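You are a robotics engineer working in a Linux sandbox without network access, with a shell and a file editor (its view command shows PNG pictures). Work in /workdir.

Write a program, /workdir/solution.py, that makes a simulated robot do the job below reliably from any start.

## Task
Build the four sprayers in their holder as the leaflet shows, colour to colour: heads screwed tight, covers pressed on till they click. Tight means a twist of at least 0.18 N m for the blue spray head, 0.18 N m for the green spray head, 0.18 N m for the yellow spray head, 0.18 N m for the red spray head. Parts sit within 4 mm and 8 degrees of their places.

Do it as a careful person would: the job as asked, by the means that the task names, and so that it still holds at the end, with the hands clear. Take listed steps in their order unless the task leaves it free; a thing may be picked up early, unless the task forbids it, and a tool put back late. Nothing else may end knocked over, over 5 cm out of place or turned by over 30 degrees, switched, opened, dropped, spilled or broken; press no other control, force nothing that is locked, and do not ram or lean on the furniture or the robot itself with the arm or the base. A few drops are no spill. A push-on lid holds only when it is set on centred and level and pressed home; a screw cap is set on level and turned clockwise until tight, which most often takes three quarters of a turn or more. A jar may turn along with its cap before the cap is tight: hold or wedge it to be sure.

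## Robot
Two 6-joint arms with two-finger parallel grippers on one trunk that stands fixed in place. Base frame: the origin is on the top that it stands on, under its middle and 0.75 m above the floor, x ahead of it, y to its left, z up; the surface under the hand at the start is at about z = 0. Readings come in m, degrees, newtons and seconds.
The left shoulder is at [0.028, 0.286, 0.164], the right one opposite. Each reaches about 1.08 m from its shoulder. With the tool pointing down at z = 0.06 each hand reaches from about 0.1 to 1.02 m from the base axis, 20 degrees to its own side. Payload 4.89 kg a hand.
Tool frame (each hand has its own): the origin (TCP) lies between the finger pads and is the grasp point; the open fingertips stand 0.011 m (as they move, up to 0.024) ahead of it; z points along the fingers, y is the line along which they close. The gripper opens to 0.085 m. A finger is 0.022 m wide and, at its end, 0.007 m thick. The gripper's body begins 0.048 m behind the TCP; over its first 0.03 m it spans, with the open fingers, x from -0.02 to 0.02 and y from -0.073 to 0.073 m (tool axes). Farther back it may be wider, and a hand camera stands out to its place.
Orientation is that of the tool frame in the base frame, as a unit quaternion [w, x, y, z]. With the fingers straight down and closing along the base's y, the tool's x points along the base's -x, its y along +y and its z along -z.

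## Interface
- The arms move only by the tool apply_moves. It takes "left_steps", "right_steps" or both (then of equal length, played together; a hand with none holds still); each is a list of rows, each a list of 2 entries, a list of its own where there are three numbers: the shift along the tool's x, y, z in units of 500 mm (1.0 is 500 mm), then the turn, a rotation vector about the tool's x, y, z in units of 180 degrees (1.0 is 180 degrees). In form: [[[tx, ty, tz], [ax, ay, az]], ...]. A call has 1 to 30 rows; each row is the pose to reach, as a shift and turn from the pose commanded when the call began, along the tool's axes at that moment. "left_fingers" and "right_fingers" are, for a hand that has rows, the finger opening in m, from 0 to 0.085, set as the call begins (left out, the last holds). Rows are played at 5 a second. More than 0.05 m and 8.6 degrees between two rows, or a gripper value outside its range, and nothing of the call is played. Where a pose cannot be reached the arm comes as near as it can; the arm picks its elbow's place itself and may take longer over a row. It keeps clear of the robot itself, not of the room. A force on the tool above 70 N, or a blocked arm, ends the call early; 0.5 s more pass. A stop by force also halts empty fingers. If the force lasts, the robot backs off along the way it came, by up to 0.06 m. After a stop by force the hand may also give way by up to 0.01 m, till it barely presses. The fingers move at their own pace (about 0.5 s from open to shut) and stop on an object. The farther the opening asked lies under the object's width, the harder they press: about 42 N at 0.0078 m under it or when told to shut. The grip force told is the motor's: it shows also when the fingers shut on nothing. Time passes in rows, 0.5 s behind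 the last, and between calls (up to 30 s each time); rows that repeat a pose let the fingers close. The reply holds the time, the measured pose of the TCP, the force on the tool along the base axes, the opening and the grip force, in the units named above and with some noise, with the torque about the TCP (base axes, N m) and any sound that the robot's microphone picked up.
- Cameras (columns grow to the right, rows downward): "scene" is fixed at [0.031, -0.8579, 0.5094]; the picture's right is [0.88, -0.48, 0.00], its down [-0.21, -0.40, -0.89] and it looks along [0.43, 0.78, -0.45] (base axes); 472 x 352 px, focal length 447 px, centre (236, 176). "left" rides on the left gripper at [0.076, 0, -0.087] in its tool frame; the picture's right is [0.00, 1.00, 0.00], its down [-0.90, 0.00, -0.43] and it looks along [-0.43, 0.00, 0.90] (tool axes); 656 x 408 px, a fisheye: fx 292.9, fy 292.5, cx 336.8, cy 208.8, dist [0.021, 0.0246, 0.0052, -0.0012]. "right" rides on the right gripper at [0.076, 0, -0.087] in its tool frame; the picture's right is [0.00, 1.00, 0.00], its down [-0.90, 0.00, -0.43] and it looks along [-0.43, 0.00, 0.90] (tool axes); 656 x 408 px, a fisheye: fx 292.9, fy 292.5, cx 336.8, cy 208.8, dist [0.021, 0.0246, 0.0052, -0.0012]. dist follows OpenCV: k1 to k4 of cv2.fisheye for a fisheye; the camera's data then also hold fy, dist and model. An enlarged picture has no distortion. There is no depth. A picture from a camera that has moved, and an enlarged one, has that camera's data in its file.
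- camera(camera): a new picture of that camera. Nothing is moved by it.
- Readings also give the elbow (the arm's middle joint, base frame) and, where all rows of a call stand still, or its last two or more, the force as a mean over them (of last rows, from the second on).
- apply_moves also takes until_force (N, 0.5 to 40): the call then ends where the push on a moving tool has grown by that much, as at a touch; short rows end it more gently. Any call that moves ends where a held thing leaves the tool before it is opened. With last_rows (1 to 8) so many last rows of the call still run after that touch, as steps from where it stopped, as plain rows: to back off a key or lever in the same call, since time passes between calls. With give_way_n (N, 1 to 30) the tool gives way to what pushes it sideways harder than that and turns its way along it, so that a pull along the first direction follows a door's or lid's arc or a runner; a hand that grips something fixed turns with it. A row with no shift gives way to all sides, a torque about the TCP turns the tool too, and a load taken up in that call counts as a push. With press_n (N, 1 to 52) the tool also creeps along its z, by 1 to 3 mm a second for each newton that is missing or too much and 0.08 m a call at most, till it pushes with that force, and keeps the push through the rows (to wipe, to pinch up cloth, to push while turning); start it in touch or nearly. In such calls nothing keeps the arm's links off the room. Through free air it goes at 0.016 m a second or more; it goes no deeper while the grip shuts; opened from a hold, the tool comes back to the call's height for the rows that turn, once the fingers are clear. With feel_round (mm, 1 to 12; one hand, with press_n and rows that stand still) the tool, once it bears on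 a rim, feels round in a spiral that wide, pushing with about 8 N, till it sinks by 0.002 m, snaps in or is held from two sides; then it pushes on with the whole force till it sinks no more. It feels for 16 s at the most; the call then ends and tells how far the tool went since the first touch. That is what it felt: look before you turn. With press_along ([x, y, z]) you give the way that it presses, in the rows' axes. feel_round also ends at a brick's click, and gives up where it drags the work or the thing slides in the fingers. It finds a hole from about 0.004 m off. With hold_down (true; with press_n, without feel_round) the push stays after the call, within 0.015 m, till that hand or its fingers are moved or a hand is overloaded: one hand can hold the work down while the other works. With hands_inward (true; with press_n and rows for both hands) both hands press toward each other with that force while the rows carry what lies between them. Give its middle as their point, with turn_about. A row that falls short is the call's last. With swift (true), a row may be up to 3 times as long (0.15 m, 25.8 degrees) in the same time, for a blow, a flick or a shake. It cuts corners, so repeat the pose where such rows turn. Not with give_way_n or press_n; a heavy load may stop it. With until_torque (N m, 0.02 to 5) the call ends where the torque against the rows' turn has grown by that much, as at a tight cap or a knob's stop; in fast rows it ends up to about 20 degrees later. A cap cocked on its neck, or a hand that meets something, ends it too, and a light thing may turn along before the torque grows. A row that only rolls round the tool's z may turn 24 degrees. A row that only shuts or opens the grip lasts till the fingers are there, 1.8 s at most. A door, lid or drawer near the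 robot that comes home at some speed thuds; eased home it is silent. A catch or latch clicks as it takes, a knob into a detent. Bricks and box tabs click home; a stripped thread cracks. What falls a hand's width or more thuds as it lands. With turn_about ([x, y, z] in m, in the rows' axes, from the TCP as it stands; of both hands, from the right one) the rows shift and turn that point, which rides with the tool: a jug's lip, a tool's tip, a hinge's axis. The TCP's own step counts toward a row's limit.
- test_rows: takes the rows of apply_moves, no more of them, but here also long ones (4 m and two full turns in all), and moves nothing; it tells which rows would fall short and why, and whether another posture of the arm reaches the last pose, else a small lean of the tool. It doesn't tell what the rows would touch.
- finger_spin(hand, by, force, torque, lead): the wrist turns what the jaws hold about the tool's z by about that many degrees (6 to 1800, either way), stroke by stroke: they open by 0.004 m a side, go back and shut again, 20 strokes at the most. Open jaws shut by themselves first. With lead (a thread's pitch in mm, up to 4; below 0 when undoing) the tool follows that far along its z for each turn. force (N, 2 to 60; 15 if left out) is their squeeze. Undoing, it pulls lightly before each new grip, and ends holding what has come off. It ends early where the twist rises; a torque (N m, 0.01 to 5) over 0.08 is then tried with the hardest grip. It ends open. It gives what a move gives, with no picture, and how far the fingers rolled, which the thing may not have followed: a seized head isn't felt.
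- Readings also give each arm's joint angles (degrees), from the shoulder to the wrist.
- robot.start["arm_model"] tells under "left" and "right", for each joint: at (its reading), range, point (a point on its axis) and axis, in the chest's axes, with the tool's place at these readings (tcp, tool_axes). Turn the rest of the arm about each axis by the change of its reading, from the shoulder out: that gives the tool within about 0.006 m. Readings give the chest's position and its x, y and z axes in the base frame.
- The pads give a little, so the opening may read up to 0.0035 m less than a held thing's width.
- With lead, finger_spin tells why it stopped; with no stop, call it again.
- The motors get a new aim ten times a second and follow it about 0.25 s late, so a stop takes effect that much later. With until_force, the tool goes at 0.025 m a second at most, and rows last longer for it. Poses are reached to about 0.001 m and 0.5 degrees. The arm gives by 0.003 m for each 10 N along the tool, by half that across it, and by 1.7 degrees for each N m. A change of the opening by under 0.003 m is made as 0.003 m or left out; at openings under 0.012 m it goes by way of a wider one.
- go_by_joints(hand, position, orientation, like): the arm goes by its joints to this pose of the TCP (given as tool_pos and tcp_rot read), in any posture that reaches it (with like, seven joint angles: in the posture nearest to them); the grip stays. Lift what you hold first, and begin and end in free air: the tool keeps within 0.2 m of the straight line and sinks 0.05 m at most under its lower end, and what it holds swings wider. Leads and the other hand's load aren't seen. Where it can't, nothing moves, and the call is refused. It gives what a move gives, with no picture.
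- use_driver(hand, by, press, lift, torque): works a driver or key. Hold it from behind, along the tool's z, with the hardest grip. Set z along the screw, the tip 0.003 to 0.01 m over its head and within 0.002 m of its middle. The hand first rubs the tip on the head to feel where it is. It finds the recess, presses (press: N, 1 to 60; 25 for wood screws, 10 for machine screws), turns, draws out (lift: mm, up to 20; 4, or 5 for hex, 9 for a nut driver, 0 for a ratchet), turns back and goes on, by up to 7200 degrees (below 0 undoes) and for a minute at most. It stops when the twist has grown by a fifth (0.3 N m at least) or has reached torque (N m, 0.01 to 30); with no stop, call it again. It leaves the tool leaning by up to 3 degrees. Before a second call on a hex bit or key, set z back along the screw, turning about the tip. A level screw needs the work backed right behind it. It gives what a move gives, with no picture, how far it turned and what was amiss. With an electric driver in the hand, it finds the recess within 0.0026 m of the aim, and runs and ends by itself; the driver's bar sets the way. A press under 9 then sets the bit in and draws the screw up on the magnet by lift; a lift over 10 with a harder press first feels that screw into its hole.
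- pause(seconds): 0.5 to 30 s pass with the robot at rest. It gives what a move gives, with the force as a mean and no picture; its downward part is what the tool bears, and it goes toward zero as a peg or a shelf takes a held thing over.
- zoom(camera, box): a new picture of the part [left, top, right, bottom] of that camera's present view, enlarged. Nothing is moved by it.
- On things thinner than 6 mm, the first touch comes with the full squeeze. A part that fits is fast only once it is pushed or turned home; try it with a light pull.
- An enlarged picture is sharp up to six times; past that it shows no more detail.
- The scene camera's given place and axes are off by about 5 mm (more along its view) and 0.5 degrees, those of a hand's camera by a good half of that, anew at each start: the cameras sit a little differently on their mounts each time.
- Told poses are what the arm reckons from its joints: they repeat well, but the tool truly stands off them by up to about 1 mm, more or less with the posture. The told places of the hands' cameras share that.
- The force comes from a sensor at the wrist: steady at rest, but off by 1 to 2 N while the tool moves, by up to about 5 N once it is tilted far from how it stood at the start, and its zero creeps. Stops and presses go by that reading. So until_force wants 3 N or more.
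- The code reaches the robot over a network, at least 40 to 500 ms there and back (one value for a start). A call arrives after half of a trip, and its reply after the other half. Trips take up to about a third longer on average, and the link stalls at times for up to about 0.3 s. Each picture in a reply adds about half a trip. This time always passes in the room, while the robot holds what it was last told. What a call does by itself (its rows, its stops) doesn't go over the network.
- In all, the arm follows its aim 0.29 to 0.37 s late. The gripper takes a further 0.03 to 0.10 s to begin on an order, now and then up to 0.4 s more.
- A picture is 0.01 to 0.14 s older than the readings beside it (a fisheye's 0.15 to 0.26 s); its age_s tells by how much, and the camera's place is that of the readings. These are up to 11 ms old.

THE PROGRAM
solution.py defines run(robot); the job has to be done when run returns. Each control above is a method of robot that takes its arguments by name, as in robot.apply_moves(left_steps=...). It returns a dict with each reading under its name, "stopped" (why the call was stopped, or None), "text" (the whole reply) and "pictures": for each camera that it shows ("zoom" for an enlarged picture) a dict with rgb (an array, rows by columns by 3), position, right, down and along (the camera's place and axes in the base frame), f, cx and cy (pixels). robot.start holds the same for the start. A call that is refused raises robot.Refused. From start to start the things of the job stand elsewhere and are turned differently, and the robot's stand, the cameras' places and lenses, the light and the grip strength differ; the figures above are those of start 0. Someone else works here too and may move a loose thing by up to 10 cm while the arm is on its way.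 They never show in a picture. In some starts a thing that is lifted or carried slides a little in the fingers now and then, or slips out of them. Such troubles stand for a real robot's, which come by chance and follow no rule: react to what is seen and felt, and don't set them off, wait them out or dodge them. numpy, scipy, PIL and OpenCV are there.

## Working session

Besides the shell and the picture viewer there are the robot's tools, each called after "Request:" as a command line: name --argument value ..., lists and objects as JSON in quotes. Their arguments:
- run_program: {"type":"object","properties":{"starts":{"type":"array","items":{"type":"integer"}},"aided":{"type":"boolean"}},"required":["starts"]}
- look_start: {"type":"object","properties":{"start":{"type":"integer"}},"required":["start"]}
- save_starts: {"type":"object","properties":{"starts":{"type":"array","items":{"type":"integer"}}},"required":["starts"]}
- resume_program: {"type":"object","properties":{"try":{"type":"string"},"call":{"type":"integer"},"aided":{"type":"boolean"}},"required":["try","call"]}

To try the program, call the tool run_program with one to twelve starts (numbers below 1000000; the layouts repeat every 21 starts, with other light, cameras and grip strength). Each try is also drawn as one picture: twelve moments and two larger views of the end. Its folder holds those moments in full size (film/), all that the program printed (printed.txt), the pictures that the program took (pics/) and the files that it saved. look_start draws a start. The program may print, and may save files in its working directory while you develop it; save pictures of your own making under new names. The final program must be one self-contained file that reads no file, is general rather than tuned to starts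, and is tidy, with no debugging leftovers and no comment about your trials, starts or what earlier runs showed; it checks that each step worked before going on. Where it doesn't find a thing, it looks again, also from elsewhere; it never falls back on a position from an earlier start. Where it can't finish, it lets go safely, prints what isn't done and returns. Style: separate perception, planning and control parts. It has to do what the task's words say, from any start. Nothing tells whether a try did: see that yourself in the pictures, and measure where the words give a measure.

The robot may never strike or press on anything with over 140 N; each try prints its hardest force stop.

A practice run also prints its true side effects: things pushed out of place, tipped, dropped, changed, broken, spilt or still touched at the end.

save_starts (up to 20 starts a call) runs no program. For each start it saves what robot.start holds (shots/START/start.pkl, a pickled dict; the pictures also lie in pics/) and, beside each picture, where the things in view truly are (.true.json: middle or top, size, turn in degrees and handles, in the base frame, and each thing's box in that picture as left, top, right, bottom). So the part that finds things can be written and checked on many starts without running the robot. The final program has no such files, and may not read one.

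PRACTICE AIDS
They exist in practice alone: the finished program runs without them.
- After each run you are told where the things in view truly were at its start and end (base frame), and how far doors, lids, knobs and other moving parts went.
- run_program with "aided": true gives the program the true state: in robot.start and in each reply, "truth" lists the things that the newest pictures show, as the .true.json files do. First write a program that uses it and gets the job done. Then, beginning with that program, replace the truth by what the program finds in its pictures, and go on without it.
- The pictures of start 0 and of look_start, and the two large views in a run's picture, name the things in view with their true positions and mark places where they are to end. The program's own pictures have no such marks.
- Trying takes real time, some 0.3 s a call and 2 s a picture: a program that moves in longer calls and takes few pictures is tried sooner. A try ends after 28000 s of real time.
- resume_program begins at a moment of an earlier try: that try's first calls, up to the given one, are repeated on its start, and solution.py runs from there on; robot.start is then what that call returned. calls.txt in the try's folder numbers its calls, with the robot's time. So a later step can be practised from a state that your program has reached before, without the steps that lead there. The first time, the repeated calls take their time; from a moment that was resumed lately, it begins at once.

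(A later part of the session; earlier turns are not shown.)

```bash
cd /workdir; for s in 0 4 5 6 8 10 11; do echo "#### $s"; grep -E "^(-- (pick .* head|lowered .* head|screwed))" runs/033_start$s/log.txt | cut -c1-130; done; grep -n "over 70\|above 70\|70 N" runs/033_start*/log.txt | cut -c1-260
```

```text
#### 0
-- pick red spray head [207 102 29] right cost 0.4 slant 0 w 24 open 44 release 44 to [345.6 -233.7 134.1]
-- lowered red spray head True calls 2 at [0.0 0.0 5.6] seat [-0.0 -0.2 0.0]
-- screwed red spray head heading -165.7 Tz 0.10
-- pick yellow spray head [483 315 32] left cost 1.1 slant 4 w 24 open 44 release 44 to [345.5 -124.1 134.1]
-- pick green spray head [136 116 29] right cost 0.8 slant 0 w 24 open 44 release 44 to [345.3 -14.5 134.1]
-- pick blue spray head [358 219 37] right cost 0.7 slant 0 w 24 open 44 release 44 to [345.1 95.1 134.1]
-- lowered blue spray head True calls 2 at [0.0 0.0 6.0] seat [0.5 0.5 0.0]
-- screwed blue spray head heading -145.3 Tz 0.09
-- pick yellow spray head [524 354 16] right cost 11.3 slant 10 w 78 open 85 release 85 to [188.6 71.8 20.8]
-- pick yellow spray head [200 100 16] right cost 12.9 slant 50 w 78 open 85 release 85 to [294.3 390.1 0.0]
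-- pick yellow spray head [300 400 29] right cost 0.3 slant 0 w 24 open 44 release 44 to [345.5 -124.1 134.1]
-- lowered yellow spray head True calls 4 at [-1.2 -0.2 5.3] seat [0.5 0.2 0.0]
-- screwed yellow spray head heading -79.0 Tz 0.09
-- pick green spray head [222 -142 16] left cost 10.3 slant 10 w 78 open 85 release 85 to [188.6 128.2 20.8]
-- pick green spray head [200 100 16] left cost 12.0 slant 50 w 78 open 85 release 85 to [571.4 380.0 0.0]
-- pick green spray head [560 380 29] right cost 5.2 slant 30 w 24 open 44 release 44 to [431.4 400.0 0.0]
-- pick green spray head [420 400 29] right cost 2.8 slant 10 w 24 open 44 release 44 to [211.4 100.0 0.0]
-- pick green spray head [419 402 36] right cost 5.6 slant 37 w 24 open 44 release 44 to [151.4 180.0 0.0]
-- pick green spray head [140 180 29] right cost 0.8 slant 0 w 24 open 44 release 44 to [345.3 -14.5 134.1]
-- lowered green spray head True calls 2 at [0.0 -0.0 5.6] seat [0.9 0.7 0.0]
-- screwed green spray head heading -149.4 Tz 0.10
#### 4
-- pick red spray head [337 305 37] right cost 0.8 slant 0 w 24 open 44 release 44 to [345.1 -183.7 134.2]
-- lowered red spray head True calls 2 at [0.0 0.0 6.3] seat [-0.2 1.1 0.0]
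-- screwed red spray head heading -80.3 Tz 0.03
-- pick yellow spray head [595 306 29] left cost 0.4 slant 0 w 24 open 44 release 44 to [345.3 -74.1 134.2]
-- lowered yellow spray head True calls 2 at [0.0 0.0 5.8] seat [1.9 -1.4 0.0]
-- screwed yellow spray head heading -105.6 Tz 0.13
-- pick blue spray head [533 402 29] left cost 0.4 slant 0 w 24 open 44 release 44 to [345.5 145.1 134.2]
-- lowered blue spray head True calls 2 at [0.0 0.0 5.8] seat [1.6 0.3 0.0]
-- screwed blue spray head heading -81.3 Tz 0.09
-- pick green spray head [186 284 16] right cost 10.7 slant 0 w 78 open 85 release 85 to [198.7 116.0 20.8]
-- pick green spray head [180 140 16] right cost 13.4 slant 40 w 78 open 85 release 85 to [189.9 134.3 0.0]
-- pick green spray head [180 140 16] right cost 13.8 slant 40 w 78 open 85 release 85 to [305.7 -469.9 0.0]
-- pick green spray head [180 140 16] right cost 9.9 slant 0 w 78 open 85 release 85 to [156.0 121.3 20.8]
-- pick green spray head [180 140 16] right cost 12.0 slant 50 w 78 open 85 release 85 to [590.1 -354.3 0.0]
-- pick green spray head [600 -360 29] right cost 0.3 slant 0 w 24 open 44 release 44 to [345.4 35.5 134.2]
-- lowered green spray head True calls 4 at [-1.2 -0.2 6.1] seat [0.0 0.3 0.0]
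-- screwed green spray head heading -147.0 Tz 0.09
#### 5
-- pick yellow spray head [451 286 37] right cost 0.3 slant 0 w 24 open 44 release 44 to [344.6 -124.6 134.2]
-- lowered yellow spray head True calls 2 at [0.0 0.0 5.4] seat [0.7 0.6 0.0]
-- screwed yellow spray head heading -155.6 Tz 0.06
-- pick blue spray head [566 218 29] left cost 2.0 slant 0 w 24 open 44 release 44 to [344.3 94.6 134.2]
-- lowered blue spray head True calls 2 at [0.0 0.0 5.9] seat [0.1 -0.4 0.0]
-- screwed blue spray head heading -95.5 Tz 0.10
-- pick red spray head [314 183 17] left cost 15.1 slant 11 w 78 open 85 release 85 to [228.2 -208.6 20.8]
-- pick red spray head [200 -220 16] left cost 12.5 slant 50 w 78 open 85 release 85 to [605.7 250.1 0.0]
-- pick red spray head [600 260 29] left cost 3.8 slant 0 w 24 open 44 release 44 to [344.7 -234.2 134.2]
-- lowered red spray head True calls 2 at [0.0 0.0 6.0] seat [0.9 0.1 0.0]
-- screwed red spray head heading -110.1 Tz 0.07
#### 6
-- pick yellow spray head [464 136 29] left cost 0.6 slant 0 w 24 open 44 release 44 to [345.5 -124.3 134.2]
-- lowered yellow spray head True calls 2 at [0.0 0.0 5.9] seat [0.1 0.1 0.0]
-- screwed yellow spray head heading -105.9 Tz 0.10
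-- pick green spray head [384 233 37] right cost 0.6 slant 0 w 24 open 44 release 44 to [345.1 -14.7 134.2]
-- lowered green spray head True calls 2 at [0.0 0.0 5.3] seat [0.7 0.7 0.0]
-- screwed green spray head heading -134.7 Tz 0.08
-- pick red spray head [138 306 29] right cost 5.2 slant 30 w 24 open 44 release 44 to [590.1 334.3 0.0]
-- pick red spray head [600 340 29] left cost 0.4 slant 0 w 24 open 44 release 44 to [345.8 -233.9 134.2]
-- lowered red spray head True calls 4 at [-1.2 -0.2 7.0] seat [0.8 -0.5 0.0]
-- screwed red spray head heading -85.4 Tz 0.08
#### 8
-- pick red spray head [455 181 29] right cost 0.6 slant 0 w 24 open 44 release 44 to [345.2 -185.2 134.1]
-- lowered red spray head True calls 2 at [0.0 0.0 6.1] seat [1.7 0.2 0.0]
-- screwed red spray head heading -160.6 Tz 0.12
-- pick yellow spray head [321 361 33] left cost 2.8 slant 15 w 24 open 44 release 44 to [345.2 -75.6 134.1]
-- lowered yellow spray head True calls 4 at [-1.2 -0.2 5.2] seat [0.1 0.4 0.0]
-- screwed yellow spray head heading -80.6 Tz 0.12
-- pick blue spray head [564 287 29] left cost 0.8 slant 0 w 24 open 44 release 44 to [345.2 143.6 134.1]
-- lowered blue spray head True calls 4 at [-1.2 -0.2 5.4] seat [-0.0 0.0 0.0]
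-- screwed blue spray head heading -92.8 Tz -0.03
-- pick green spray head [179 310 16] right cost 15.7 slant 20 w 78 open 85 release 85 to [156.0 -141.3 20.8]
-- pick green spray head [177 313 16] right cost 17.0 slant 20 w 78 open 85 release 85 to [156.0 -141.3 20.8]
-- pick green spray head [183 332 16] left cost 18.2 slant 30 w 78 open 85 release 85 to [175.8 -129.9 20.8]
#### 10
-- pick red spray head [266 349 29] right cost 0.8 slant 0 w 24 open 44 release 44 to [345.3 -233.1 134.1]
-- lowered red spray head True calls 6 at [1.2 0.2 7.8] seat [0.3 0.3 0.0]
-- screwed red spray head heading -166.1 Tz 0.10
-- pick yellow spray head [566 299 29] left cost 0.4 slant 0 w 24 open 44 release 44 to [345.3 -123.5 134.1]
-- lowered yellow spray head True calls 4 at [-1.2 -0.2 7.0] seat [1.9 0.6 0.0]
-- screwed yellow spray head heading -105.7 Tz 0.06
-- pick green spray head [250 159 29] right cost 0.5 slant 0 w 24 open 44 release 44 to [345.2 -13.9 134.1]
-- lowered green spray head False calls 15 at [0.8 -0.9 60.0] seat [0.4 1.0 0.0]
-- lowered green spray head True calls 18 at [-1.6 -1.3 7.2] seat [0.8 0.9 0.0]
-- screwed green spray head heading -41.9 Tz 0.27
-- pick blue spray head [102 174 29] right cost 0.7 slant 0 w 24 open 44 release 44 to [345.2 95.7 134.1]
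-- lowered blue spray head True calls 2 at [0.0 0.0 6.6] seat [0.6 0.6 0.0]
-- screwed blue spray head heading -79.5 Tz 0.11
#### 11
-- pick red spray head [519 181 29] left cost 0.3 slant 0 w 24 open 44 release 44 to [294.4 -235.9 134.1]
-- lowered red spray head True calls 2 at [0.0 0.0 5.0] seat [2.6 0.9 0.0]
-- screwed red spray head heading -113.3 Tz 0.07
-- pick yellow spray head [219 58 29] right cost 0.3 slant 0 w 24 open 44 release 44 to [294.4 -126.3 134.1]
-- lowered yellow spray head True calls 2 at [0.0 0.0 6.4] seat [1.4 0.5 0.0]
-- screwed yellow spray head heading -156.2 Tz 0.12
-- pick blue spray head [303 363 29] right cost 0.7 slant 0 w 24 open 44 release 44 to [294.6 92.9 134.1]
-- lowered blue spray head True calls 8 at [-0.8 0.9 5.7] seat [0.8 0.3 0.0]
-- screwed blue spray head heading -80.8 Tz 0.08
-- pick green spray head [164 300 30] right cost 3.4 slant 9 w 24 open 44 release 44 to [309.9 394.3 0.0]
-- pick green spray head [300 400 29] right cost 0.8 slant 0 w 24 open 44 release 44 to [294.5 -16.7 134.1]
-- lowered green spray head True calls 2 at [0.0 0.0 6.0] seat [0.8 0.7 0.0]
-- screwed green spray head heading -146.9 Tz 0.14
runs/033_start0/log.txt:651:  #467 t1151 r 21 torque=0.3 [346.8 -124.3 191.6] yaw 1.1 F [-1.4 1.1 0.3] Tz 0.03 w 24.9 42 q 26 row 7 (right hand): the force on the tool passed its limit at 70 N (the readings are from after the stop)  NOTE stops so far: 1, the h
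runs/033_start0/log.txt:652:  #468 t1153 r 3  [347.4 -124.0 191.3] yaw 1.1 F [-4.6 -2.0 24.0] Tz 0.02 w 24.9 42 q 26   NOTE stops so far: 1, the hardest at 70 N
runs/033_start0/log.txt:653:  #469 t1154 r 1  [347.3 -124.4 191.4] yaw 1.1 F [-0.7 1.6 0.6] Tz 0.01 w 24.9 42 q 26 row 1 (right hand): the force on the tool passed its limit at 70 N (the readings are from after the stop)  NOTE stops so far: 2, the hardest at 7
runs/033_start0/log.txt:654:  #470 t1155 r 1  [348.8 -123.9 191.5] yaw 0.7 F [-0.5 1.0 11.4] Tz 0.06 w 24.9 42 q 26   NOTE stops so far: 2, the hardest at 70 N
runs/033_start0/log.txt:655:  #471 t1157 r 1  [348.0 -123.8 191.1] yaw 0.2 F [-1.6 -0.4 16.6] Tz 0.03 w 24.9 42 q 27   NOTE stops so far: 2, the hardest at 70 N
runs/033_start0/log.txt:656:  #472 t1158 r 1  [348.3 -124.6 191.1] yaw -0.5 F [-4.6 -2.1 27.1] Tz 0.03 w 24.9 42 q 28   NOTE stops so far: 2, the hardest at 70 N
runs/033_start0/log.txt:657:  #473 t1159 r 1  [348.4 -123.7 191.3] yaw -1.0 F [-1.2 -0.6 17.9] Tz 0.00 w 24.9 41 q 28   NOTE stops so far: 2, the hardest at 70 N
runs/033_start0/log.txt:658:  #474 t1164 r 18 torque=0.3 [344.0 -125.0 188.7] yaw -140.8 F [0.4 1.1 13.5] Tz 0.07 w 24.9 42 q 168   NOTE stops so far: 2, the hardest at 70 N
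runs/033_start0/log.txt:659:  #475 t1166 r 3  [343.2 -125.3 190.7] yaw -141.0 F [0.8 0.4 -0.4] Tz 0.07 w 24.9 41 q 168   NOTE stops so far: 2, the hardest at 70 N
runs/033_start0/log.txt:660:  #476 t1167 r 1 fingers=0.044 [342.8 -125.3 190.9] yaw -141.0 F [-0.9 1.1 -0.2] Tz 0.01 w 44.1 0 q 168   NOTE stops so far: 2, the hardest at 70 N
runs/033_start0/log.txt:661:  #477 t1173 r 23  [347.1 -123.3 226.3] yaw 23.5 F [-0.7 1.3 0.1] Tz 0.00 w 44.1 0 q 3   NOTE stops so far: 2, the hardest at 70 N
runs/033_start0/log.txt:662:  #478 t1175 r 2  [347.4 -122.8 226.3] yaw 39.0 F [-1.2 1.1 -0.5] Tz 0.01 w 44.1 0 q -12   NOTE stops so far: 2, the hardest at 70 N
runs/033_start0/log.txt:663:  #479 t1177 r 8 force=4 [347.3 -122.8 191.1] yaw 39.0 F [-1.1 1.1 0.6] Tz 0.03 w 44.1 0 q -12   NOTE stops so far: 2, the hardest at 70 N
runs/033_start0/log.txt:664:  #480 t1180 r 1 fingers=0 [347.3 -122.8 191.3] yaw 39.0 F [-1.3 0.5 1.3] Tz 0.03 w 24.9 42 q -12   NOTE stops so far: 2, the hardest at 70 N
runs/033_start0/log.txt:665:  #481 t1181 r 3  [347.9 -122.6 189.1] yaw 39.0 F [-3.7 -0.3 16.1] Tz 0.02 w 24.9 42 q -12   NOTE stops so far: 2, the hardest at 70 N
runs/033_start0/log.txt:666:  #482 t1185 r 12 torque=0.3 [347.0 -126.4 187.8] yaw -50.4 F [-2.8 -1.8 19.2] Tz 0.08 w 24.9 42 q 78   NOTE stops so far: 2, the hardest at 70 N
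runs/033_start0/log.txt:667:  #483 t1192 r 30 torque=0.2 [346.3 -126.8 187.3] yaw -74.5 F [-2.8 -2.0 18.8] Tz 0.07 w 24.9 42 q 102   NOTE stops so far: 2, the hardest at 70 N
runs/033_start0/log.txt:668:  #484 t1194 r 30 torque=0.2 [346.2 -127.3 189.1] yaw -77.7 F [-1.5 0.5 5.7] Tz 0.10 w 24.9 42 q 105 row 6 (right hand): the torque grew by the amount asked  NOTE stops so far: 2, the hardest at 70 N
runs/033_start0/log.txt:669:  #485 t1196 r 3  [346.5 -127.4 187.3] yaw -77.7 F [-5.2 -0.9 19.2] Tz 0.13 w 24.9 42 q 105   NOTE stops so far: 2, the hardest at 70 N
runs/033_start0/log.txt:670:  #486 t1197 r 1  [346.3 -127.1 187.3] yaw -77.7 F [-4.9 -3.0 23.8] Tz 0.26 w 24.9 42 q 105   NOTE stops so far: 2, the hardest at 70 N
runs/033_start0/log.txt:671:  #487 t1199 r 1  [346.5 -127.2 187.3] yaw -77.8 F [-6.4 -2.9 24.2] Tz 0.48 w 24.9 42 q 105   NOTE stops so far: 2, the hardest at 70 N
runs/033_start0/log.txt:672:  #488 t1201 r 4  [346.3 -127.2 190.0] yaw -77.7 F [-1.9 1.0 3.8] Tz 0.09 w 24.9 42 q 105   NOTE stops so far: 2, the hardest at 70 N
runs/033_start0/log.txt:674:  #489 t1203 r 1 fingers=0.044 [346.2 -127.1 190.9] yaw -77.7 F [-1.1 1.6 -0.1] Tz 0.01 w 44.1 0 q 105   NOTE stops so far: 2, the hardest at 70 N
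runs/033_start0/log.txt:675:  #490 t1205 r 2  [345.9 -127.4 246.9] yaw -78.1 F [-1.5 1.5 -0.5] Tz 0.01 w 44.1 0 q 105   NOTE stops so far: 2, the hardest at 70 N
runs/033_start0/log.txt:681:  #492 t1210 r 8  [323.8 -210.6 485.6] yaw -75.0 F [-1.4 1.5 -0.1] Tz 0.00 w 44.1 0 q 90   NOTE stops so far: 2, the hardest at 70 N
runs/033_start0/log.txt:682:  #493 t1214 l 15 fingers=0.085 [177.5 -151.3 176.1] yaw -167.0 F [0.0 -0.1 0.4] Tz 0.04 w 85.2 0 q -98   NOTE stops so far: 2, the hardest at 70 N
runs/033_start0/log.txt:685:  #495 t1216 l 3  [205.8 -146.4 75.4] yaw -166.9 F [0.0 0.1 0.3] Tz 0.03 w 85.2 0 q -101   NOTE stops so far: 2, the hardest at 70 N
runs/033_start0/log.txt:688:  #497 t1218 l 1  [205.6 -146.4 75.3] yaw -166.9 F [-0.3 0.1 0.2] Tz 0.03 w 85.2 0 q -100   NOTE stops so far: 2, the hardest at 70 N
runs/033_start0/log.txt:689:  #498 t1222 l 13 force=5 [205.6 -146.7 18.7] yaw -166.9 F [0.3 0.0 0.1] Tz 0.03 w 85.2 0 q -101   NOTE stops so far: 2, the hardest at 70 N
runs/033_start0/log.txt:690:  #499 t1224 l 1 fingers=0 [205.6 -146.7 19.0] yaw -166.9 F [-0.1 0.0 0.3] Tz 0.03 w 80.1 42 q -101   NOTE stops so far: 2, the hardest at 70 N
runs/033_start0/log.txt:691:  #500 t1227 l 6  [205.5 -146.1 196.2] yaw -166.9 F [0.3 -0.2 -0.5] Tz 0.01 w 80.1 42 q -101   NOTE stops so far: 2, the hardest at 70 N
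runs/033_start0/log.txt:692:  #501 t1230 l 12  [199.5 83.9 84.0] yaw -89.8 F [-0.2 -0.5 -0.9] Tz 0.02 w 80.1 41 q -39   NOTE stops so far: 2, the hardest at 70 N
runs/033_start0/log.txt:697:  #503 t1233 l 4  [199.3 83.5 44.1] yaw -89.9 F [0.2 -0.2 -0.7] Tz 0.05 w 80.1 41 q -39   NOTE stops so far: 2, the hardest at 70 N
runs/033_start0/log.txt:698:  #504 t1235 l 5 force=3 [198.9 84.3 24.1] yaw -89.8 F [0.1 -0.2 -0.5] Tz 0.04 w 80.1 41 q -39   NOTE stops so far: 2, the hardest at 70 N
runs/033_start0/log.txt:699:  #505 t1237 l 6 force=3 [198.8 83.9 19.0] yaw -89.8 F [-0.2 -0.6 0.2] Tz 0.02 w 80.1 42 q -39 row 5 (left hand): touch  NOTE stops so far: 2, the hardest at 70 N
runs/033_start0/log.txt:700:  #506 t1238 l 1 fingers=0.085 [198.7 83.9 19.0] yaw -89.8 F [-0.3 -0.4 -1.0] Tz 0.02 w 85.2 0 q -39   NOTE stops so far: 2, the hardest at 70 N
runs/033_start0/log.txt:701:  #507 t1240 l 4  [198.8 84.1 131.0] yaw -89.8 F [-0.1 -0.4 -0.8] Tz 0.00 w 85.2 0 q -39   NOTE stops so far: 2, the hardest at 70 N
runs/033_start0/log.txt:704:  #508 t1244 l 11 fingers=0.085 [199.7 -45.0 120.7] yaw -90.2 F [-0.2 -0.6 -0.4] Tz 0.02 w 85.2 0 q -16   NOTE stops so far: 2, the hardest at 70 N
runs/033_start0/log.txt:708:  #510 t1247 l 4  [199.1 77.8 73.0] yaw -90.0 F [0.0 -1.3 0.4] Tz 0.04 w 85.2 0 q -20   NOTE stops so far: 2, the hardest at 70 N
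< truncated lines 145-809 >
...que=0.3 [344.9 35.9 189.5] yaw -109.6 F [1.9 -0.2 15.8] Tz 0.04 w 24.8 33 q 153   NOTE stops so far: 1, the hardest at 70 N
runs/033_start4/log.txt:708:  #516 t1056 r 3  [344.2 35.3 190.8] yaw -109.6 F [2.0 0.4 0.4] Tz 0.04 w 24.8 33 q 153   NOTE stops so far: 1, the hardest at 70 N
runs/033_start4/log.txt:709:  #517 t1057 r 1 fingers=0.044 [343.3 36.0 191.2] yaw -109.6 F [0.0 0.5 -0.7] Tz 0.00 w 44.0 0 q 153   NOTE stops so far: 1, the hardest at 70 N
runs/033_start4/log.txt:710:  #518 t1062 r 23  [345.1 35.9 227.4] yaw 54.8 F [-0.2 0.1 -0.9] Tz -0.01 w 44.0 0 q -11   NOTE stops so far: 1, the hardest at 70 N
runs/033_start4/log.txt:711:  #519 t1064 r 2  [345.1 35.9 227.4] yaw 70.5 F [-0.2 0.1 -0.4] Tz -0.01 w 44.0 0 q -27   NOTE stops so far: 1, the hardest at 70 N
runs/033_start4/log.txt:712:  #520 t1066 r 9 force=4 [345.9 35.5 191.2] yaw 70.5 F [0.0 0.2 -0.2] Tz 0.00 w 44.0 0 q -27   NOTE stops so far: 1, the hardest at 70 N
runs/033_start4/log.txt:713:  #521 t1068 r 1 fingers=0 [345.7 35.6 191.6] yaw 70.5 F [-0.8 0.8 0.7] Tz 0.00 w 24.8 33 q -27   NOTE stops so far: 1, the hardest at 70 N
runs/033_start4/log.txt:714:  #522 t1069 r 3  [345.6 35.7 189.6] yaw 70.5 F [-2.0 -1.3 12.6] Tz 0.02 w 24.8 33 q -27   NOTE stops so far: 1, the hardest at 70 N
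runs/033_start4/log.txt:715:  #523 t1073 r 16 torque=0.3 [344.8 35.3 187.7] yaw -50.8 F [1.1 0.7 16.9] Tz 0.04 w 24.8 33 q 94   NOTE stops so far: 1, the hardest at 70 N
runs/033_start4/log.txt:716:  #524 t1080 r 30 torque=0.2 [344.7 35.4 187.3] yaw -74.5 F [1.2 -0.4 18.3] Tz 0.05 w 24.8 33 q 118   NOTE stops so far: 1, the hardest at 70 N
runs/033_start4/log.txt:717:  #525 t1087 r 30 torque=0.2 [344.6 35.5 186.5] yaw -98.5 F [0.6 -0.1 18.6] Tz 0.05 w 24.8 33 q 142   NOTE stops so far: 1, the hardest at 70 N
runs/033_start4/log.txt:718:  #526 t1093 r 30 torque=0.2 [344.6 35.5 186.1] yaw -122.4 F [1.3 -0.4 17.2] Tz 0.02 w 24.8 33 q 166   NOTE stops so far: 1, the hardest at 70 N
runs/033_start4/log.txt:719:  #527 t1095 r 5  [344.3 35.3 191.0] yaw -122.6 F [3.2 1.8 0.3] Tz 0.18 w 24.8 33 q 166   NOTE stops so far: 1, the hardest at 70 N
runs/033_start4/log.txt:720:  #528 t1096 r 1 fingers=0.044 [343.6 35.9 191.1] yaw -122.6 F [0.2 0.5 -0.6] Tz -0.02 w 44.0 0 q 166   NOTE stops so far: 1, the hardest at 70 N
runs/033_start4/log.txt:721:  #529 t1102 r 23  [344.7 34.6 227.2] yaw 41.7 F [0.2 0.1 -0.7] Tz 0.00 w 44.0 0 q 2   NOTE stops so far: 1, the hardest at 70 N
runs/033_start4/log.txt:722:  #530 t1103 r 2  [345.2 35.3 227.2] yaw 57.2 F [-0.1 0.3 -0.6] Tz -0.01 w 44.0 0 q -14   NOTE stops so far: 1, the hardest at 70 N
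runs/033_start4/log.txt:723:  #531 t1105 r 8 force=4 [345.0 35.4 191.1] yaw 57.1 F [0.0 0.4 -0.2] Tz 0.01 w 44.0 0 q -14   NOTE stops so far: 1, the hardest at 70 N
runs/033_start4/log.txt:724:  #532 t1106 r 1 fingers=0 [344.9 35.4 191.5] yaw 57.2 F [-0.1 0.3 0.7] Tz 0.02 w 24.8 33 q -14   NOTE stops so far: 1, the hardest at 70 N
runs/033_start4/log.txt:725:  #533 t1108 r 3  [345.4 35.4 188.0] yaw 57.2 F [-1.4 -0.7 10.3] Tz 0.05 w 24.8 33 q -14   NOTE stops so far: 1, the hardest at 70 N
runs/033_start4/log.txt:726:  #534 t1109 r 30 torque=0.2 [345.2 36.0 189.4] yaw 57.0 F [-1.6 -0.1 7.3] Tz 0.07 w 24.8 33 q -14 row 3 (right hand): the torque grew by the amount asked  NOTE stops so far: 1, the hardest at 70 N
runs/033_start4/log.txt:727:  #535 t1110 r 3  [345.4 35.8 186.7] yaw 57.0 F [-2.8 -1.9 17.6] Tz 0.05 w 24.8 33 q -13   NOTE stops so far: 1, the hardest at 70 N
runs/033_start4/log.txt:728:  #536 t1111 r 1  [345.5 35.9 186.7] yaw 56.6 F [-4.3 -4.1 26.7] Tz 0.07 w 24.8 33 q -13   NOTE stops so far: 1, the hardest at 70 N
runs/033_start4/log.txt:729:  #537 t1112 r 1  [345.4 35.7 186.6] yaw 55.9 F [-4.0 -3.5 26.5] Tz 0.05 w 24.8 33 q -12   NOTE stops so far: 1, the hardest at 70 N
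runs/033_start4/log.txt:730:  #538 t1113 r 1  [345.5 35.8 186.6] yaw 55.5 F [-2.9 -2.3 21.2] Tz 0.06 w 24.8 33 q -12   NOTE stops so far: 1, the hardest at 70 N
runs/033_start4/log.txt:731:  #539 t1114 r 1  [345.6 35.9 186.6] yaw 54.9 F [-3.0 -3.4 23.4] Tz 0.06 w 24.8 33 q -11   NOTE stops so far: 1, the hardest at 70 N
runs/033_start4/log.txt:732:  #540 t1115 r 1  [345.4 35.6 186.5] yaw 54.4 F [-1.7 -1.3 22.9] Tz 0.03 w 24.8 33 q -11   NOTE stops so far: 1, the hardest at 70 N
runs/033_start4/log.txt:733:  #541 t1120 r 30 torque=0.2 [345.4 36.2 188.8] yaw 35.2 F [-1.5 -0.7 7.2] Tz -0.02 w 24.8 32 q 8 row 26 (right hand): the torque grew by the amount asked  NOTE stops so far: 1, the hardest at 70 N
runs/033_start4/log.txt:734:  #542 t1122 r 3  [345.5 36.2 186.2] yaw 35.2 F [-2.5 -2.6 19.7] Tz 0.02 w 24.8 33 q 8   NOTE stops so far: 1, the hardest at 70 N
runs/033_start4/log.txt:735:  #543 t1123 r 1  [345.4 36.2 186.2] yaw 35.2 F [-2.6 -2.4 21.2] Tz 0.16 w 24.8 33 q 8   NOTE stops so far: 1, the hardest at 70 N
runs/033_start4/log.txt:736:  #544 t1124 r 1  [345.4 36.1 186.2] yaw 34.6 F [-4.8 -4.3 26.8] Tz 0.30 w 24.8 33 q 9   NOTE stops so far: 1, the hardest at 70 N
runs/033_start4/log.txt:737:  #545 t1125 r 1  [345.3 36.2 186.2] yaw 34.4 F [-3.6 -3.2 24.2] Tz 0.44 w 24.8 32 q 9   NOTE stops so far: 1, the hardest at 70 N
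runs/033_start4/log.txt:738:  #546 t1126 r 5  [345.0 35.9 189.9] yaw 34.6 F [-0.9 -0.2 3.7] Tz 0.09 w 24.8 32 q 9   NOTE stops so far: 1, the hardest at 70 N
runs/033_start4/log.txt:740:  #547 t1128 r 1 fingers=0.044 [345.0 35.9 189.4] yaw 34.6 F [-0.3 0.5 -0.6] Tz -0.01 w 44.0 0 q 9   NOTE stops so far: 1, the hardest at 70 N
runs/033_start4/log.txt:741:  #548 t1129 r 2  [344.8 35.8 246.5] yaw 34.6 F [0.0 0.8 -0.4] Tz -0.02 w 44.0 0 q 9   NOTE stops so far: 1, the hardest at 70 N
runs/033_start4/log.txt:747:  #550 t1132 r 12  [287.1 -133.9 621.1] yaw 20.7 F [0.0 1.0 -0.9] Tz 0.01 w 44.0 0 q 9   NOTE stops so far: 1, the hardest at 70 N
runs/033_start4/log.txt:748:  #551 t1136 l 16 fingers=0.0462 [74.0 -185.8 182.7] yaw -80.2 F [0.1 -0.1 -0.1] Tz 0.03 w 47.3 0 q -4   NOTE stops so far: 1, the hardest at 70 N
runs/033_start4/log.txt:753:  #553 t1138 l 4  [68.6 -158.4 51.8] yaw -80.6 F [0.3 -0.3 -0.1] Tz 0.03 w 47.3 0 q -4   NOTE stops so far: 1, the hardest at 70 N
runs/033_start4/log.txt:757:  #555 t1140 l 6  [68.5 -158.1 227.3] yaw -80.6 F [0.1 -0.2 -0.6] Tz 0.01 w 47.3 0 q -4   NOTE stops so far: 1, the hardest at 70 N
runs/033_start4/log.txt:760:  #556 t1142 r 6  [114.7 -58.5 621.2] yaw 50.4 F [0.0 0.3 -0.6] Tz -0.01 w 44.0 0 q 10   NOTE stops so far: 1, the hardest at 70 N
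runs/033_start4/log.txt:761:  #557 t1144 l 3 fingers=0.0462 [72.6 -186.0 183.9] yaw -80.2 F [0.0 -0.5 -0.2] Tz 0.01 w 47.3 0 q -4   NOTE stops so far: 1, the hardest at 70 N
runs/033_start4/log.txt:765:  #559 t1145 l 4  [67.4 -159.0 52.5] yaw -80.7 F [0.2 -0.7 -0.1] Tz 0.02 w 47.3 0 q -4   NOTE stops so far: 1, the hardest at 70 N
runs/033_start4/log.txt:768:  #561 t1147 l 1  [67.4 -159.0 52.5] yaw -80.7 F [0.1 -0.6 -0.3] Tz 0.02 w 47.3 0 q -4   NOTE stops so far: 1, the hardest at 70 N
runs/033_start4/log.txt:769:  #562 t1148 l 6 force=5 [67.6 -158.8 26.4] yaw -80.7 F [0.2 -0.7 -0.3] Tz 0.00 w 47.3 0 q -4   NOTE stops so far: 1, the hardest at 70 N
runs/033_start4/log.txt:770:  #563 t1150 l 1 fingers=0 [67.5 -158.8 26.4] yaw -80.7 F [0.2 -0.7 -0.2] Tz 0.00 w 26.9 33 q -4   NOTE stops so far: 1, the hardest at 70 N
runs/033_start4/log.txt:771:  #564 t1152 l 6  [67.3 -158.9 204.5] yaw -80.7 F [-0.1 -0.6 -0.9] Tz -0.01 w 26.9 33 q -4   NOTE stops so far: 1, the hardest at 70 N
runs/033_start4/log.txt:772:  #565 t1155 l 10  [361.3 -259.9 276.9] yaw -78.3 F [-0.3 -0.4 -0.4] Tz -0.01 w 26.9 32 q -21   NOTE stops so far: 1, the hardest at 70 N
runs/033_start4/log.txt:779:  #568 t1157 l 5  [347.5 -192.8 227.7] yaw -78.3 F [-0.1 -0.7 -0.1] Tz 0.00 w 26.9 33 q -23   NOTE stops so far: 1, the hardest at 70 N
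runs/033_start4/log.txt:780:  #569 t1161 l 16 force=4 [347.1 -193.1 208.1] yaw -78.3 F [0.2 -0.1 1.6] Tz 0.01 w 26.9 32 q -23 row 14 (left hand): touch  NOTE stops so far: 1, the hardest at 70 N
runs/033_start4/log.txt:781:  #570 t1165 l 25 force=26 [347.2 -194.2 206.4] yaw -78.2 F [-0.4 -0.1 1.8] Tz 0.01 w 26.9 33 q -23 row 18 (left hand): touch snap NOTE stops so far: 1, the hardest at 70 N
runs/033_start4/log.txt:783:  #571 t1166 l 1 fingers=0.0462 [346.8 -192.8 205.2] yaw -78.2 F [0.1 -0.2 -0.4] Tz 0.01 w 46.1 0 q -23   NOTE stops so far: 1, the hardest at 70 N
runs/033_start4/log.txt:784:  #572 t1167 l 2  [346.6 -192.7 253.5] yaw -78.2 F [-0.1 -0.2 -0.4] Tz 0.01 w 46.1 0 q -23   NOTE stops so far: 1, the hardest at 70 N
runs/033_start4/log.txt:789:  #574 t1170 l 10 fingers=0.0462 [165.9 -115.5 186.0] yaw -64.1 F [-0.2 -0.6 -0.1] Tz -0.01 w 46.1 0 q 0   NOTE stops so far: 1, the hardest at 70 N
runs/033_start4/log.txt:792:  #576 t1172 l 4  [166.0 -114.9 51.7] yaw -64.1 F [-0.4 -0.2 -0.1] Tz 0.01 w 46.1 0 q 0   NOTE stops so far: 1, the hardest at 70 N
runs/033_start4/log.txt:795:  #578 t1173 l 1  [165.8 -115.7 51.5] yaw -64.1 F [-0.2 -0.5 -0.2] Tz 0.01 w 46.1 0 q 1   NOTE stops so far: 1, the hardest at 70 N
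runs/033_start4/log.txt:796:  #579 t1175 l 6 force=5 [165.4 -116.0 27.5] yaw -64.1 F [-0.3 0.1 0.3] Tz 0.01 w 46.1 0 q 1   NOTE stops so far: 1, the hardest at 70 N
runs/033_start4/log.txt:797:  #580 t1176 l 1 fingers=0 [165.4 -116.0 27.7] yaw -64.1 F [-0.6 0.3 2.5] Tz -0.01 w 26.9 33 q 1   NOTE stops so far: 1, the hardest at 70 N
runs/033_start4/log.txt:798:  #581 t1178 l 6  [166.1 -115.8 204.9] yaw -64.1 F [-0.2 -0.3 -0.4] Tz 0.00 w 26.9 33 q 1   NOTE stops so far: 1, the hardest at 70 N
runs/033_start4/log.txt:799:  #582 t1180 l 7  [327.1 -147.3 278.1] yaw -104.0 F [-0.4 -0.7 -0.6] Tz 0.00 w 26.9 33 q -51   NOTE stops so far: 1, the hardest at 70 N
runs/033_start4/log.txt:806:  #585 t1182 l 5  [344.1 -79.4 228.0] yaw -103.3 F [0.0 -0.3 0.1] Tz 0.01 w 26.9 33 q -57   NOTE stops so far: 1, the hardest at 70 N
runs/033_start4/log.txt:807:  #586 t1186 l 16 force=4 [344.2 -80.1 209.4] yaw -103.2 F [-0.4 0.0 1.1] Tz 0.00 w 26.9 32 q -56 row 14 (left hand): touch  NOTE stops so far: 1, the hardest at 70 N
runs/033_start4/log.txt:808:  #587 t1190 l 26 force=26 [344.7 -80.7 207.5] yaw -103.2 F [0.8 -1.5 2.6] Tz 0.00 w 26.9 33 q -56 row 16 (left hand): touch snap NOTE stops so far: 1, the hardest at 70 N
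runs/033_start4/log.txt:810:  #588 t1191 l 1 fingers=0.0462 [344.6 -80.7 207.6] yaw -103.2 F [0.2 -0.8 -0.1] Tz 0.01 w 46.1 0 q -56   NOTE stops so far: 1, the hardest at 70 N
runs/033_start4/log.txt:811:  #589 t1192 l 2  [344.1 -79.9 252.0] yaw -103.2 F [-0.3 -0.6 -0.3] Tz 0.00 w 46.1 0 q -56   NOTE stops so far: 1, the hardest at 70 N
runs/033_start4/log.txt:816:  #591 t1198 l 23 fingers=0.0462 [431.1 64.7 235.8] yaw 66.1 F [-0.7 -0.9 0.0] Tz 0.02 w 46.1 0 q 90   NOTE stops so far: 1, the hardest at 70 N
runs/033_start4/log.txt:817:  #592 t1200 l 7 fingers=0.0462 [437.4 83.3 182.9] yaw 88.1 F [-0.7 -0.4 0.5] Tz 0.03 w 46.1 0 q 110   NOTE stops so far: 1, the hardest at 70 N
runs/033_start4/log.txt:820:  #594 t1202 l 4  [436.3 55.6 52.3] yaw 88.0 F [-0.7 -0.5 0.2] Tz 0.04 w 46.1 0 q 113   NOTE stops so far: 1, the hardest at 70 N
runs/033_start4/log.txt:823:  #596 t1203 l 1  [436.2 55.6 52.3] yaw 88.0 F [-0.7 -0.3 -0.1] Tz 0.04 w 46.1 0 q 113   NOTE stops so far: 1, the hardest at 70 N
runs/033_start4/log.txt:824:  #597 t1205 l 6 force=5 [435.9 55.8 26.0] yaw 88.0 F [-0.5 -0.2 0.5] Tz 0.02 w 46.1 0 q 113   NOTE stops so far: 1, the hardest at 70 N
runs/033_start4/log.txt:825:  #598 t1206 l 1 fingers=0 [435.9 55.6 26.1] yaw 88.0 F [-0.9 -0.3 0.0] Tz 0.04 w 26.9 33 q 113   NOTE stops so far: 1, the hardest at 70 N
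runs/033_start4/log.txt:826:  #599 t1208 l 6  [435.3 55.7 204.0] yaw 88.0 F [-0.5 -0.7 -0.1] Tz 0.01 w 26.9 32 q 113   NOTE stops so far: 1, the hardest at 70 N
runs/033_start4/log.txt:827:  #600 t1211 l 9  [401.7 75.5 277.8] yaw 35.2 F [-0.6 -0.4 -0.5] Tz -0.01 w 26.9 33 q 59   NOTE stops so far: 1, the hardest at 70 N
runs/033_start4/log.txt:834:  #603 t1213 l 5  [345.3 35.4 226.9] yaw 34.7 F [-0.3 -0.5 0.4] Tz 0.00 w 26.9 33 q 66   NOTE stops so far: 1, the hardest at 70 N
runs/033_start4/log.txt:835:  #604 t1216 l 16 force=4 [346.0 35.2 207.7] yaw 34.7 F [-0.7 -0.7 1.7] Tz 0.00 w 26.9 32 q 66 row 15 (left hand): touch  NOTE stops so far: 1, the hardest at 70 N
runs/033_start4/log.txt:836:  #605 t1220 l 25 force=26 [346.3 34.6 205.2] yaw 34.8 F [-0.6 -0.2 3.5] Tz 0.02 w 26.9 33 q 67 row 16 (left hand): touch snap NOTE stops so far: 1, the hardest at 70 N
runs/033_start4/log.txt:838:  #606 t1222 l 1 fingers=0.0462 [345.0 35.5 204.0] yaw 34.7 F [-0.4 -0.5 0.1] Tz 0.01 w 46.1 0 q 67   NOTE stops so far: 1, the hardest at 70 N
runs/033_start4/log.txt:839:  #607 t1223 l 2  [344.7 35.7 253.5] yaw 34.7 F [-0.2 -0.1 -0.1] Tz 0.00 w 46.1 0 q 67   NOTE stops so far: 1, the hardest at 70 N
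runs/033_start4/log.txt:844:  #609 t1226 l 13  [400.3 284.7 621.7] yaw 66.6 F [0.1 -0.1 -0.1] Tz 0.01 w 46.1 0 q 67   NOTE stops so far: 1, the hardest at 70 N
runs/033_start4/log.txt:845:  #610 t1231 r 19 fingers=0.0462 [253.1 51.6 50.7] yaw 32.8 F [-0.2 0.4 -0.5] Tz 0.01 w 47.3 0 q 20   NOTE stops so far: 1, the hardest at 70 N
runs/033_start4/log.txt:848:  #612 t1232 r 1  [252.5 53.0 50.9] yaw 32.8 F [-0.2 0.4 -0.1] Tz 0.00 w 47.3 0 q 20   NOTE stops so far: 1, the hardest at 70 N
runs/033_start4/log.txt:849:  #613 t1234 r 6 force=5 [252.7 53.2 26.8] yaw 33.4 F [-0.1 0.4 -0.3] Tz 0.01 w 47.3 0 q 19   NOTE stops so far: 1, the hardest at 70 N
runs/033_start4/log.txt:850:  #614 t1235 r 1 fingers=0 [252.7 53.2 26.8] yaw 33.4 F [-0.2 0.5 -0.3] Tz 0.00 w 27.2 33 q 19   NOTE stops so far: 1, the hardest at 70 N
runs/033_start4/log.txt:851:  #615 t1237 r 6  [251.8 52.5 204.9] yaw 33.4 F [0.0 0.3 -1.4] Tz -0.02 w 27.2 32 q 19   NOTE stops so far: 1, the hardest at 70 N
runs/033_start4/log.txt:852:  #616 t1239 l 4  [423.6 378.7 622.6] yaw 81.8 F [0.0 -0.9 -0.5] Tz 0.02 w 46.1 0 q 67   NOTE stops so far: 1, the hardest at 70 N
runs/033_start4/log.txt:853:  #617 t1242 r 10  [333.8 209.1 277.7] yaw 100.4 F [-0.2 0.4 -0.8] Tz 0.00 w 27.2 33 q -45   NOTE stops so far: 1, the hardest at 70 N
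runs/033_start4/log.txt:860:  #620 t1244 r 5  [346.1 142.1 227.5] yaw 100.9 F [-0.2 0.3 -0.5] Tz 0.00 w 27.2 33 q -50   NOTE stops so far: 1, the hardest at 70 N
runs/033_start4/log.txt:861:  #621 t1247 r 16 force=4 [345.8 142.5 208.8] yaw 100.9 F [0.1 0.5 1.5] Tz -0.01 w 27.2 33 q -50 row 14 (right hand): touch  NOTE stops so far: 1, the hardest at 70 N
runs/033_start4/log.txt:862:  #622 t1251 r 25 force=26 [346.0 143.6 206.3] yaw 100.9 F [-0.1 0.9 1.6] Tz -0.01 w 26.9 33 q -50 row 17 (right hand): touch snap NOTE stops so far: 1, the hardest at 70 N
runs/033_start4/log.txt:864:  #623 t1252 r 1 fingers=0.0462 [345.6 142.8 205.2] yaw 100.9 F [0.0 0.2 -0.8] Tz -0.01 w 46.1 0 q -50   NOTE stops so far: 1, the hardest at 70 N
runs/033_start4/log.txt:865:  #624 t1253 r 2  [345.4 142.5 252.8] yaw 100.9 F [0.0 0.7 -0.9] Tz 0.00 w 46.1 0 q -50   NOTE stops so far: 1, the hardest at 70 N
```

```bash
cd /workdir && cat sc.py; for s in 0 5 6; do echo "#### $s"; grep -B9 -A1 "has slipped" runs/033_start$s/log.txt | cut -c1-260; done
```

```text
import sys,re
for run in sys.argv[1:]:
    L=open(f'runs/{run}/log.txt').read().split('\n');on=False
    for l in L:
        if l.startswith('-- lowered') and 'head True' in l: on=True;out=[];y0=None;tot=0;print('\n'+run,l[3:90]);op=False;continue
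        if on and l.startswith(('-- screwed','!!')): on=False;print(' '.join(out));print(l);continue
        if not on: continue
        m=re.match(r'\s+#(\d+) t\d+ \w (\d+) (.*?)\[(\S+) (\S+) (\S+)\] yaw (\S+) F \[(\S+) (\S+) (\S+)\] Tz (\S+) w (\S+) \S+ q \S+(.*)',l)
        if not m: continue
        n,rows,opt,x,y,z,yaw,fx,fy,fz,tz,w,rest=m.groups();yaw=float(yaw)
        if float(w)>30:
            if not op: out.append('|R|')
            op=True;y0=yaw;continue
        op=False
        if y0 is None: y0=5.0
        d=(y0-yaw+20)%360-20;tot+=d;y0=yaw
        if 'fingers' in opt: continue
        out.append(('%s%.0f:%s(%.1f)'%('\n *' if int(rows)>1 else '',tot,tz.lstrip('0'),float(z)-190))+('S' if 'torque grew' in rest else ''))
#### 0
     fit yellow spray head 86/86 moved [-0.0 -0.7 0.0] [-3.4 0.7 -0.8] ERR [0.5 0.4 1.7] yaw -0.2 tilt 7.2/5
  #296 t728 l 4  [479.8 328.5 100.0] yaw -84.0 F [0.5 0.0 -0.5] Tz 0.00 w 44.4 0 q -94   
  #297 zoom left
     fit yellow spray head 83/86 moved [-0.2 0.6 0.0] [1.3 0.3 0.3] ERR [0.3 0.8 1.5] yaw 0.1 tilt 5.8/5
  #298 t731 l 1  [481.1 329.0 98.6] yaw -84.0 F [0.5 -0.1 -0.6] Tz 0.01 w 44.4 0 q -94   
  #299 t734 l 9 force=5 [480.3 328.7 59.5] yaw -84.0 F [0.0 0.3 -0.4] Tz 0.00 w 44.4 0 q -93   
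  #300 t736 l 1 fingers=0 [480.4 328.9 60.0] yaw -84.0 F [0.2 0.2 0.2] Tz 0.00 w 24.9 42 q -93   
  #301 t738 l 6  [480.3 328.3 236.1] yaw -84.0 F [0.1 0.0 -0.9] Tz -0.01 w 24.9 42 q -93   
  #302 t740 l 16  [506.1 223.1 255.9] yaw -58.0 F [0.6 -0.1 -0.3] Tz -0.01 w 0.0 34 q -52 row 5 (left hand): the held thing left the tool thud 
!! TROUBLE the yellow spray head has slipped
== advance spray head ['yellow', 'green', 'blue'] after call 302 cpu 59
--
     fit green spray head 88/88 moved [-0.9 0.3 0.0] [0.0 0.0 0.9] ERR [-0.2 0.7 -0.3] yaw -0.2 tilt 0.0/0
  #310 t760 r 4  [134.8 127.6 92.3] yaw 87.8 F [-0.8 0.7 -0.7] Tz 0.00 w 44.1 0 q -20   
  #311 zoom right
     fit green spray head 86/86 moved [0.4 -0.1 0.0] [0.0 -0.0 -0.0] ERR [0.2 0.6 -0.3] yaw -0.2 tilt 0.0/0
  #312 t762 r 1  [134.8 127.6 92.1] yaw 87.8 F [-0.8 0.5 -0.2] Tz 0.00 w 44.1 0 q -20   
  #313 t765 r 8 force=5 [135.0 127.9 56.8] yaw 87.8 F [-0.9 0.1 -0.5] Tz 0.01 w 44.1 0 q -20   
  #314 t766 r 1 fingers=0 [135.1 127.8 57.2] yaw 87.8 F [-0.9 0.4 0.2] Tz 0.00 w 24.9 42 q -20   
  #315 t769 r 6  [135.4 127.9 235.0] yaw 87.8 F [-0.5 0.2 -1.5] Tz 0.00 w 24.9 42 q -20   
  #316 t772 r 15  [227.6 46.0 259.4] yaw 145.1 F [-0.4 0.3 -0.8] Tz 0.00 w 0.0 27 q -91 row 9 (right hand): the held thing left the tool thud 
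!! TROUBLE the green spray head has slipped
== advance spray head ['yellow', 'green', 'blue'] after call 316 cpu 60
--
  #543 zoom right
     fit green spray head 85/85 moved [-0.8 0.1 0.0] [-0.0 -0.0 -0.1] ERR [0.2 0.1 -0.3] yaw -0.1 tilt 0.0/0
  #544 t1327 r 4  [427.6 400.2 94.4] yaw -0.1 F [-1.4 1.2 0.7] Tz 0.00 w 44.4 0 q 59   NOTE stops so far: 2, the hardest at 70 N
  #545 zoom right
     fit green spray head 87/87 moved [0.3 0.0 0.0] [-0.0 -0.0 0.2] ERR [0.5 0.1 -0.3] yaw 0.2 tilt 0.0/0
  #546 t1329 r 1  [428.4 399.9 94.4] yaw 0.5 F [-1.5 1.2 0.7] Tz -0.01 w 44.4 0 q 59   NOTE stops so far: 2, the hardest at 70 N
  #547 t1332 r 9 force=5 [428.1 399.4 56.6] yaw 0.5 F [-1.4 0.8 0.8] Tz 0.00 w 44.4 0 q 59   NOTE stops so far: 2, the hardest at 70 N
  #548 t1333 r 1 fingers=0 [428.1 399.5 56.8] yaw 0.4 F [-1.5 0.8 0.8] Tz 0.00 w 24.9 42 q 59   NOTE stops so far: 2, the hardest at 70 N
  #549 t1335 r 4  [428.0 399.8 174.2] yaw 0.5 F [-1.6 1.3 -0.1] Tz -0.03 w 0.0 34 q 59 row 4 (right hand): the held thing left the tool  NOTE stops so far: 2, the hardest at 70 N
!! TROUBLE the green spray head has slipped
  #550 t1336 r 1  [427.8 400.0 188.4] yaw 0.5 F [-1.3 1.0 0.4] Tz -0.02 w 0.0 34 q 59   NOTE stops so far: 2, the hardest at 70 N
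#### 5
     fit dip tube 19/19 moved [-1.3 -0.1 -0.0] [0.0 0.0 -1.3] ERR [-1.0 -0.4 0.5] yaw 0.0 tilt 0.0/1
  #126 t287 l 4  [256.8 -268.5 47.1] yaw -20.1 F [0.0 0.3 -0.3] Tz 0.02 w 61.4 0 q 43   
  #127 zoom left
     fit green neck ring 159/159 moved [0.2 0.4 0.0] [0.0 0.0 0.6] ERR [-0.1 0.1 -0.5] yaw 0.0 tilt 0.0/0
  #128 t288 l 1  [257.2 -267.4 47.7] yaw -19.2 F [0.0 0.9 -0.1] Tz 0.00 w 62.2 0 q 44   
  #129 t290 l 5 force=5 [257.0 -268.0 25.5] yaw -19.2 F [-0.1 0.6 0.1] Tz 0.02 w 62.2 0 q 44   
  #130 t292 l 1 fingers=0 [257.2 -268.0 25.4] yaw -19.2 F [0.3 1.4 -0.1] Tz 0.00 w 41.4 38 q 44   
  #131 t294 l 6  [257.2 -267.8 203.8] yaw -19.2 F [0.3 0.8 -0.6] Tz 0.00 w 41.4 38 q 44   
  #132 t295 l 9  [337.9 -179.0 219.4] yaw -12.1 F [-0.2 0.4 0.4] Tz 0.01 w 0.0 26 q 41 row 4 (left hand): the held thing left the tool thud 
!! TROUBLE the green neck ring has slipped
  #133 t296 l 1  [338.1 -178.8 229.3] yaw -12.1 F [-0.2 0.5 -0.3] Tz -0.01 w 0.0 26 q 41  thud, thud 
#### 6
     fit dip tube 49/49 moved [-0.1 0.2 -0.0] [0.0 -0.0 -0.8] ERR [1.8 0.2 0.1] yaw 0.0 tilt 85.7/86
  #215 t422 l 5  [179.0 49.8 59.0] yaw -91.0 F [1.9 -0.9 -1.9] Tz 0.21 w 32.1 0 q -15   
  #216 zoom left
     fit dip tube 38/46 moved [0.1 -0.2 -0.0] [0.0 0.0 0.7] ERR [1.2 -0.0 0.1] yaw 0.0 tilt 85.7/86
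  #217 t423 l 1  [179.8 49.7 59.0] yaw -90.1 F [1.5 -0.3 -2.9] Tz 0.15 w 32.1 0 q -15   
  #218 t425 l 8 force=5 [179.7 49.7 26.6] yaw -90.0 F [1.3 -0.7 -1.8] Tz 0.18 w 32.1 0 q -15   
  #219 t426 l 1 fingers=0 [179.7 49.7 26.6] yaw -90.1 F [1.2 -0.2 -2.3] Tz 0.15 w 11.6 37 q -14   
  #220 t428 l 6  [179.7 49.7 202.8] yaw -90.1 F [1.7 0.0 -2.7] Tz 0.17 w 11.6 37 q -15   
  #221 t431 l 16  [314.6 -192.7 325.6] yaw -74.2 F [-0.1 -0.7 0.2] Tz -0.02 w 0.0 29 q -20 row 11 (left hand): the held thing left the tool thud 
!! TROUBLE the dip tube has slipped
== advance dip tube ['red', 'yellow', 'green', 'blue'] after call 221 cpu 75
```

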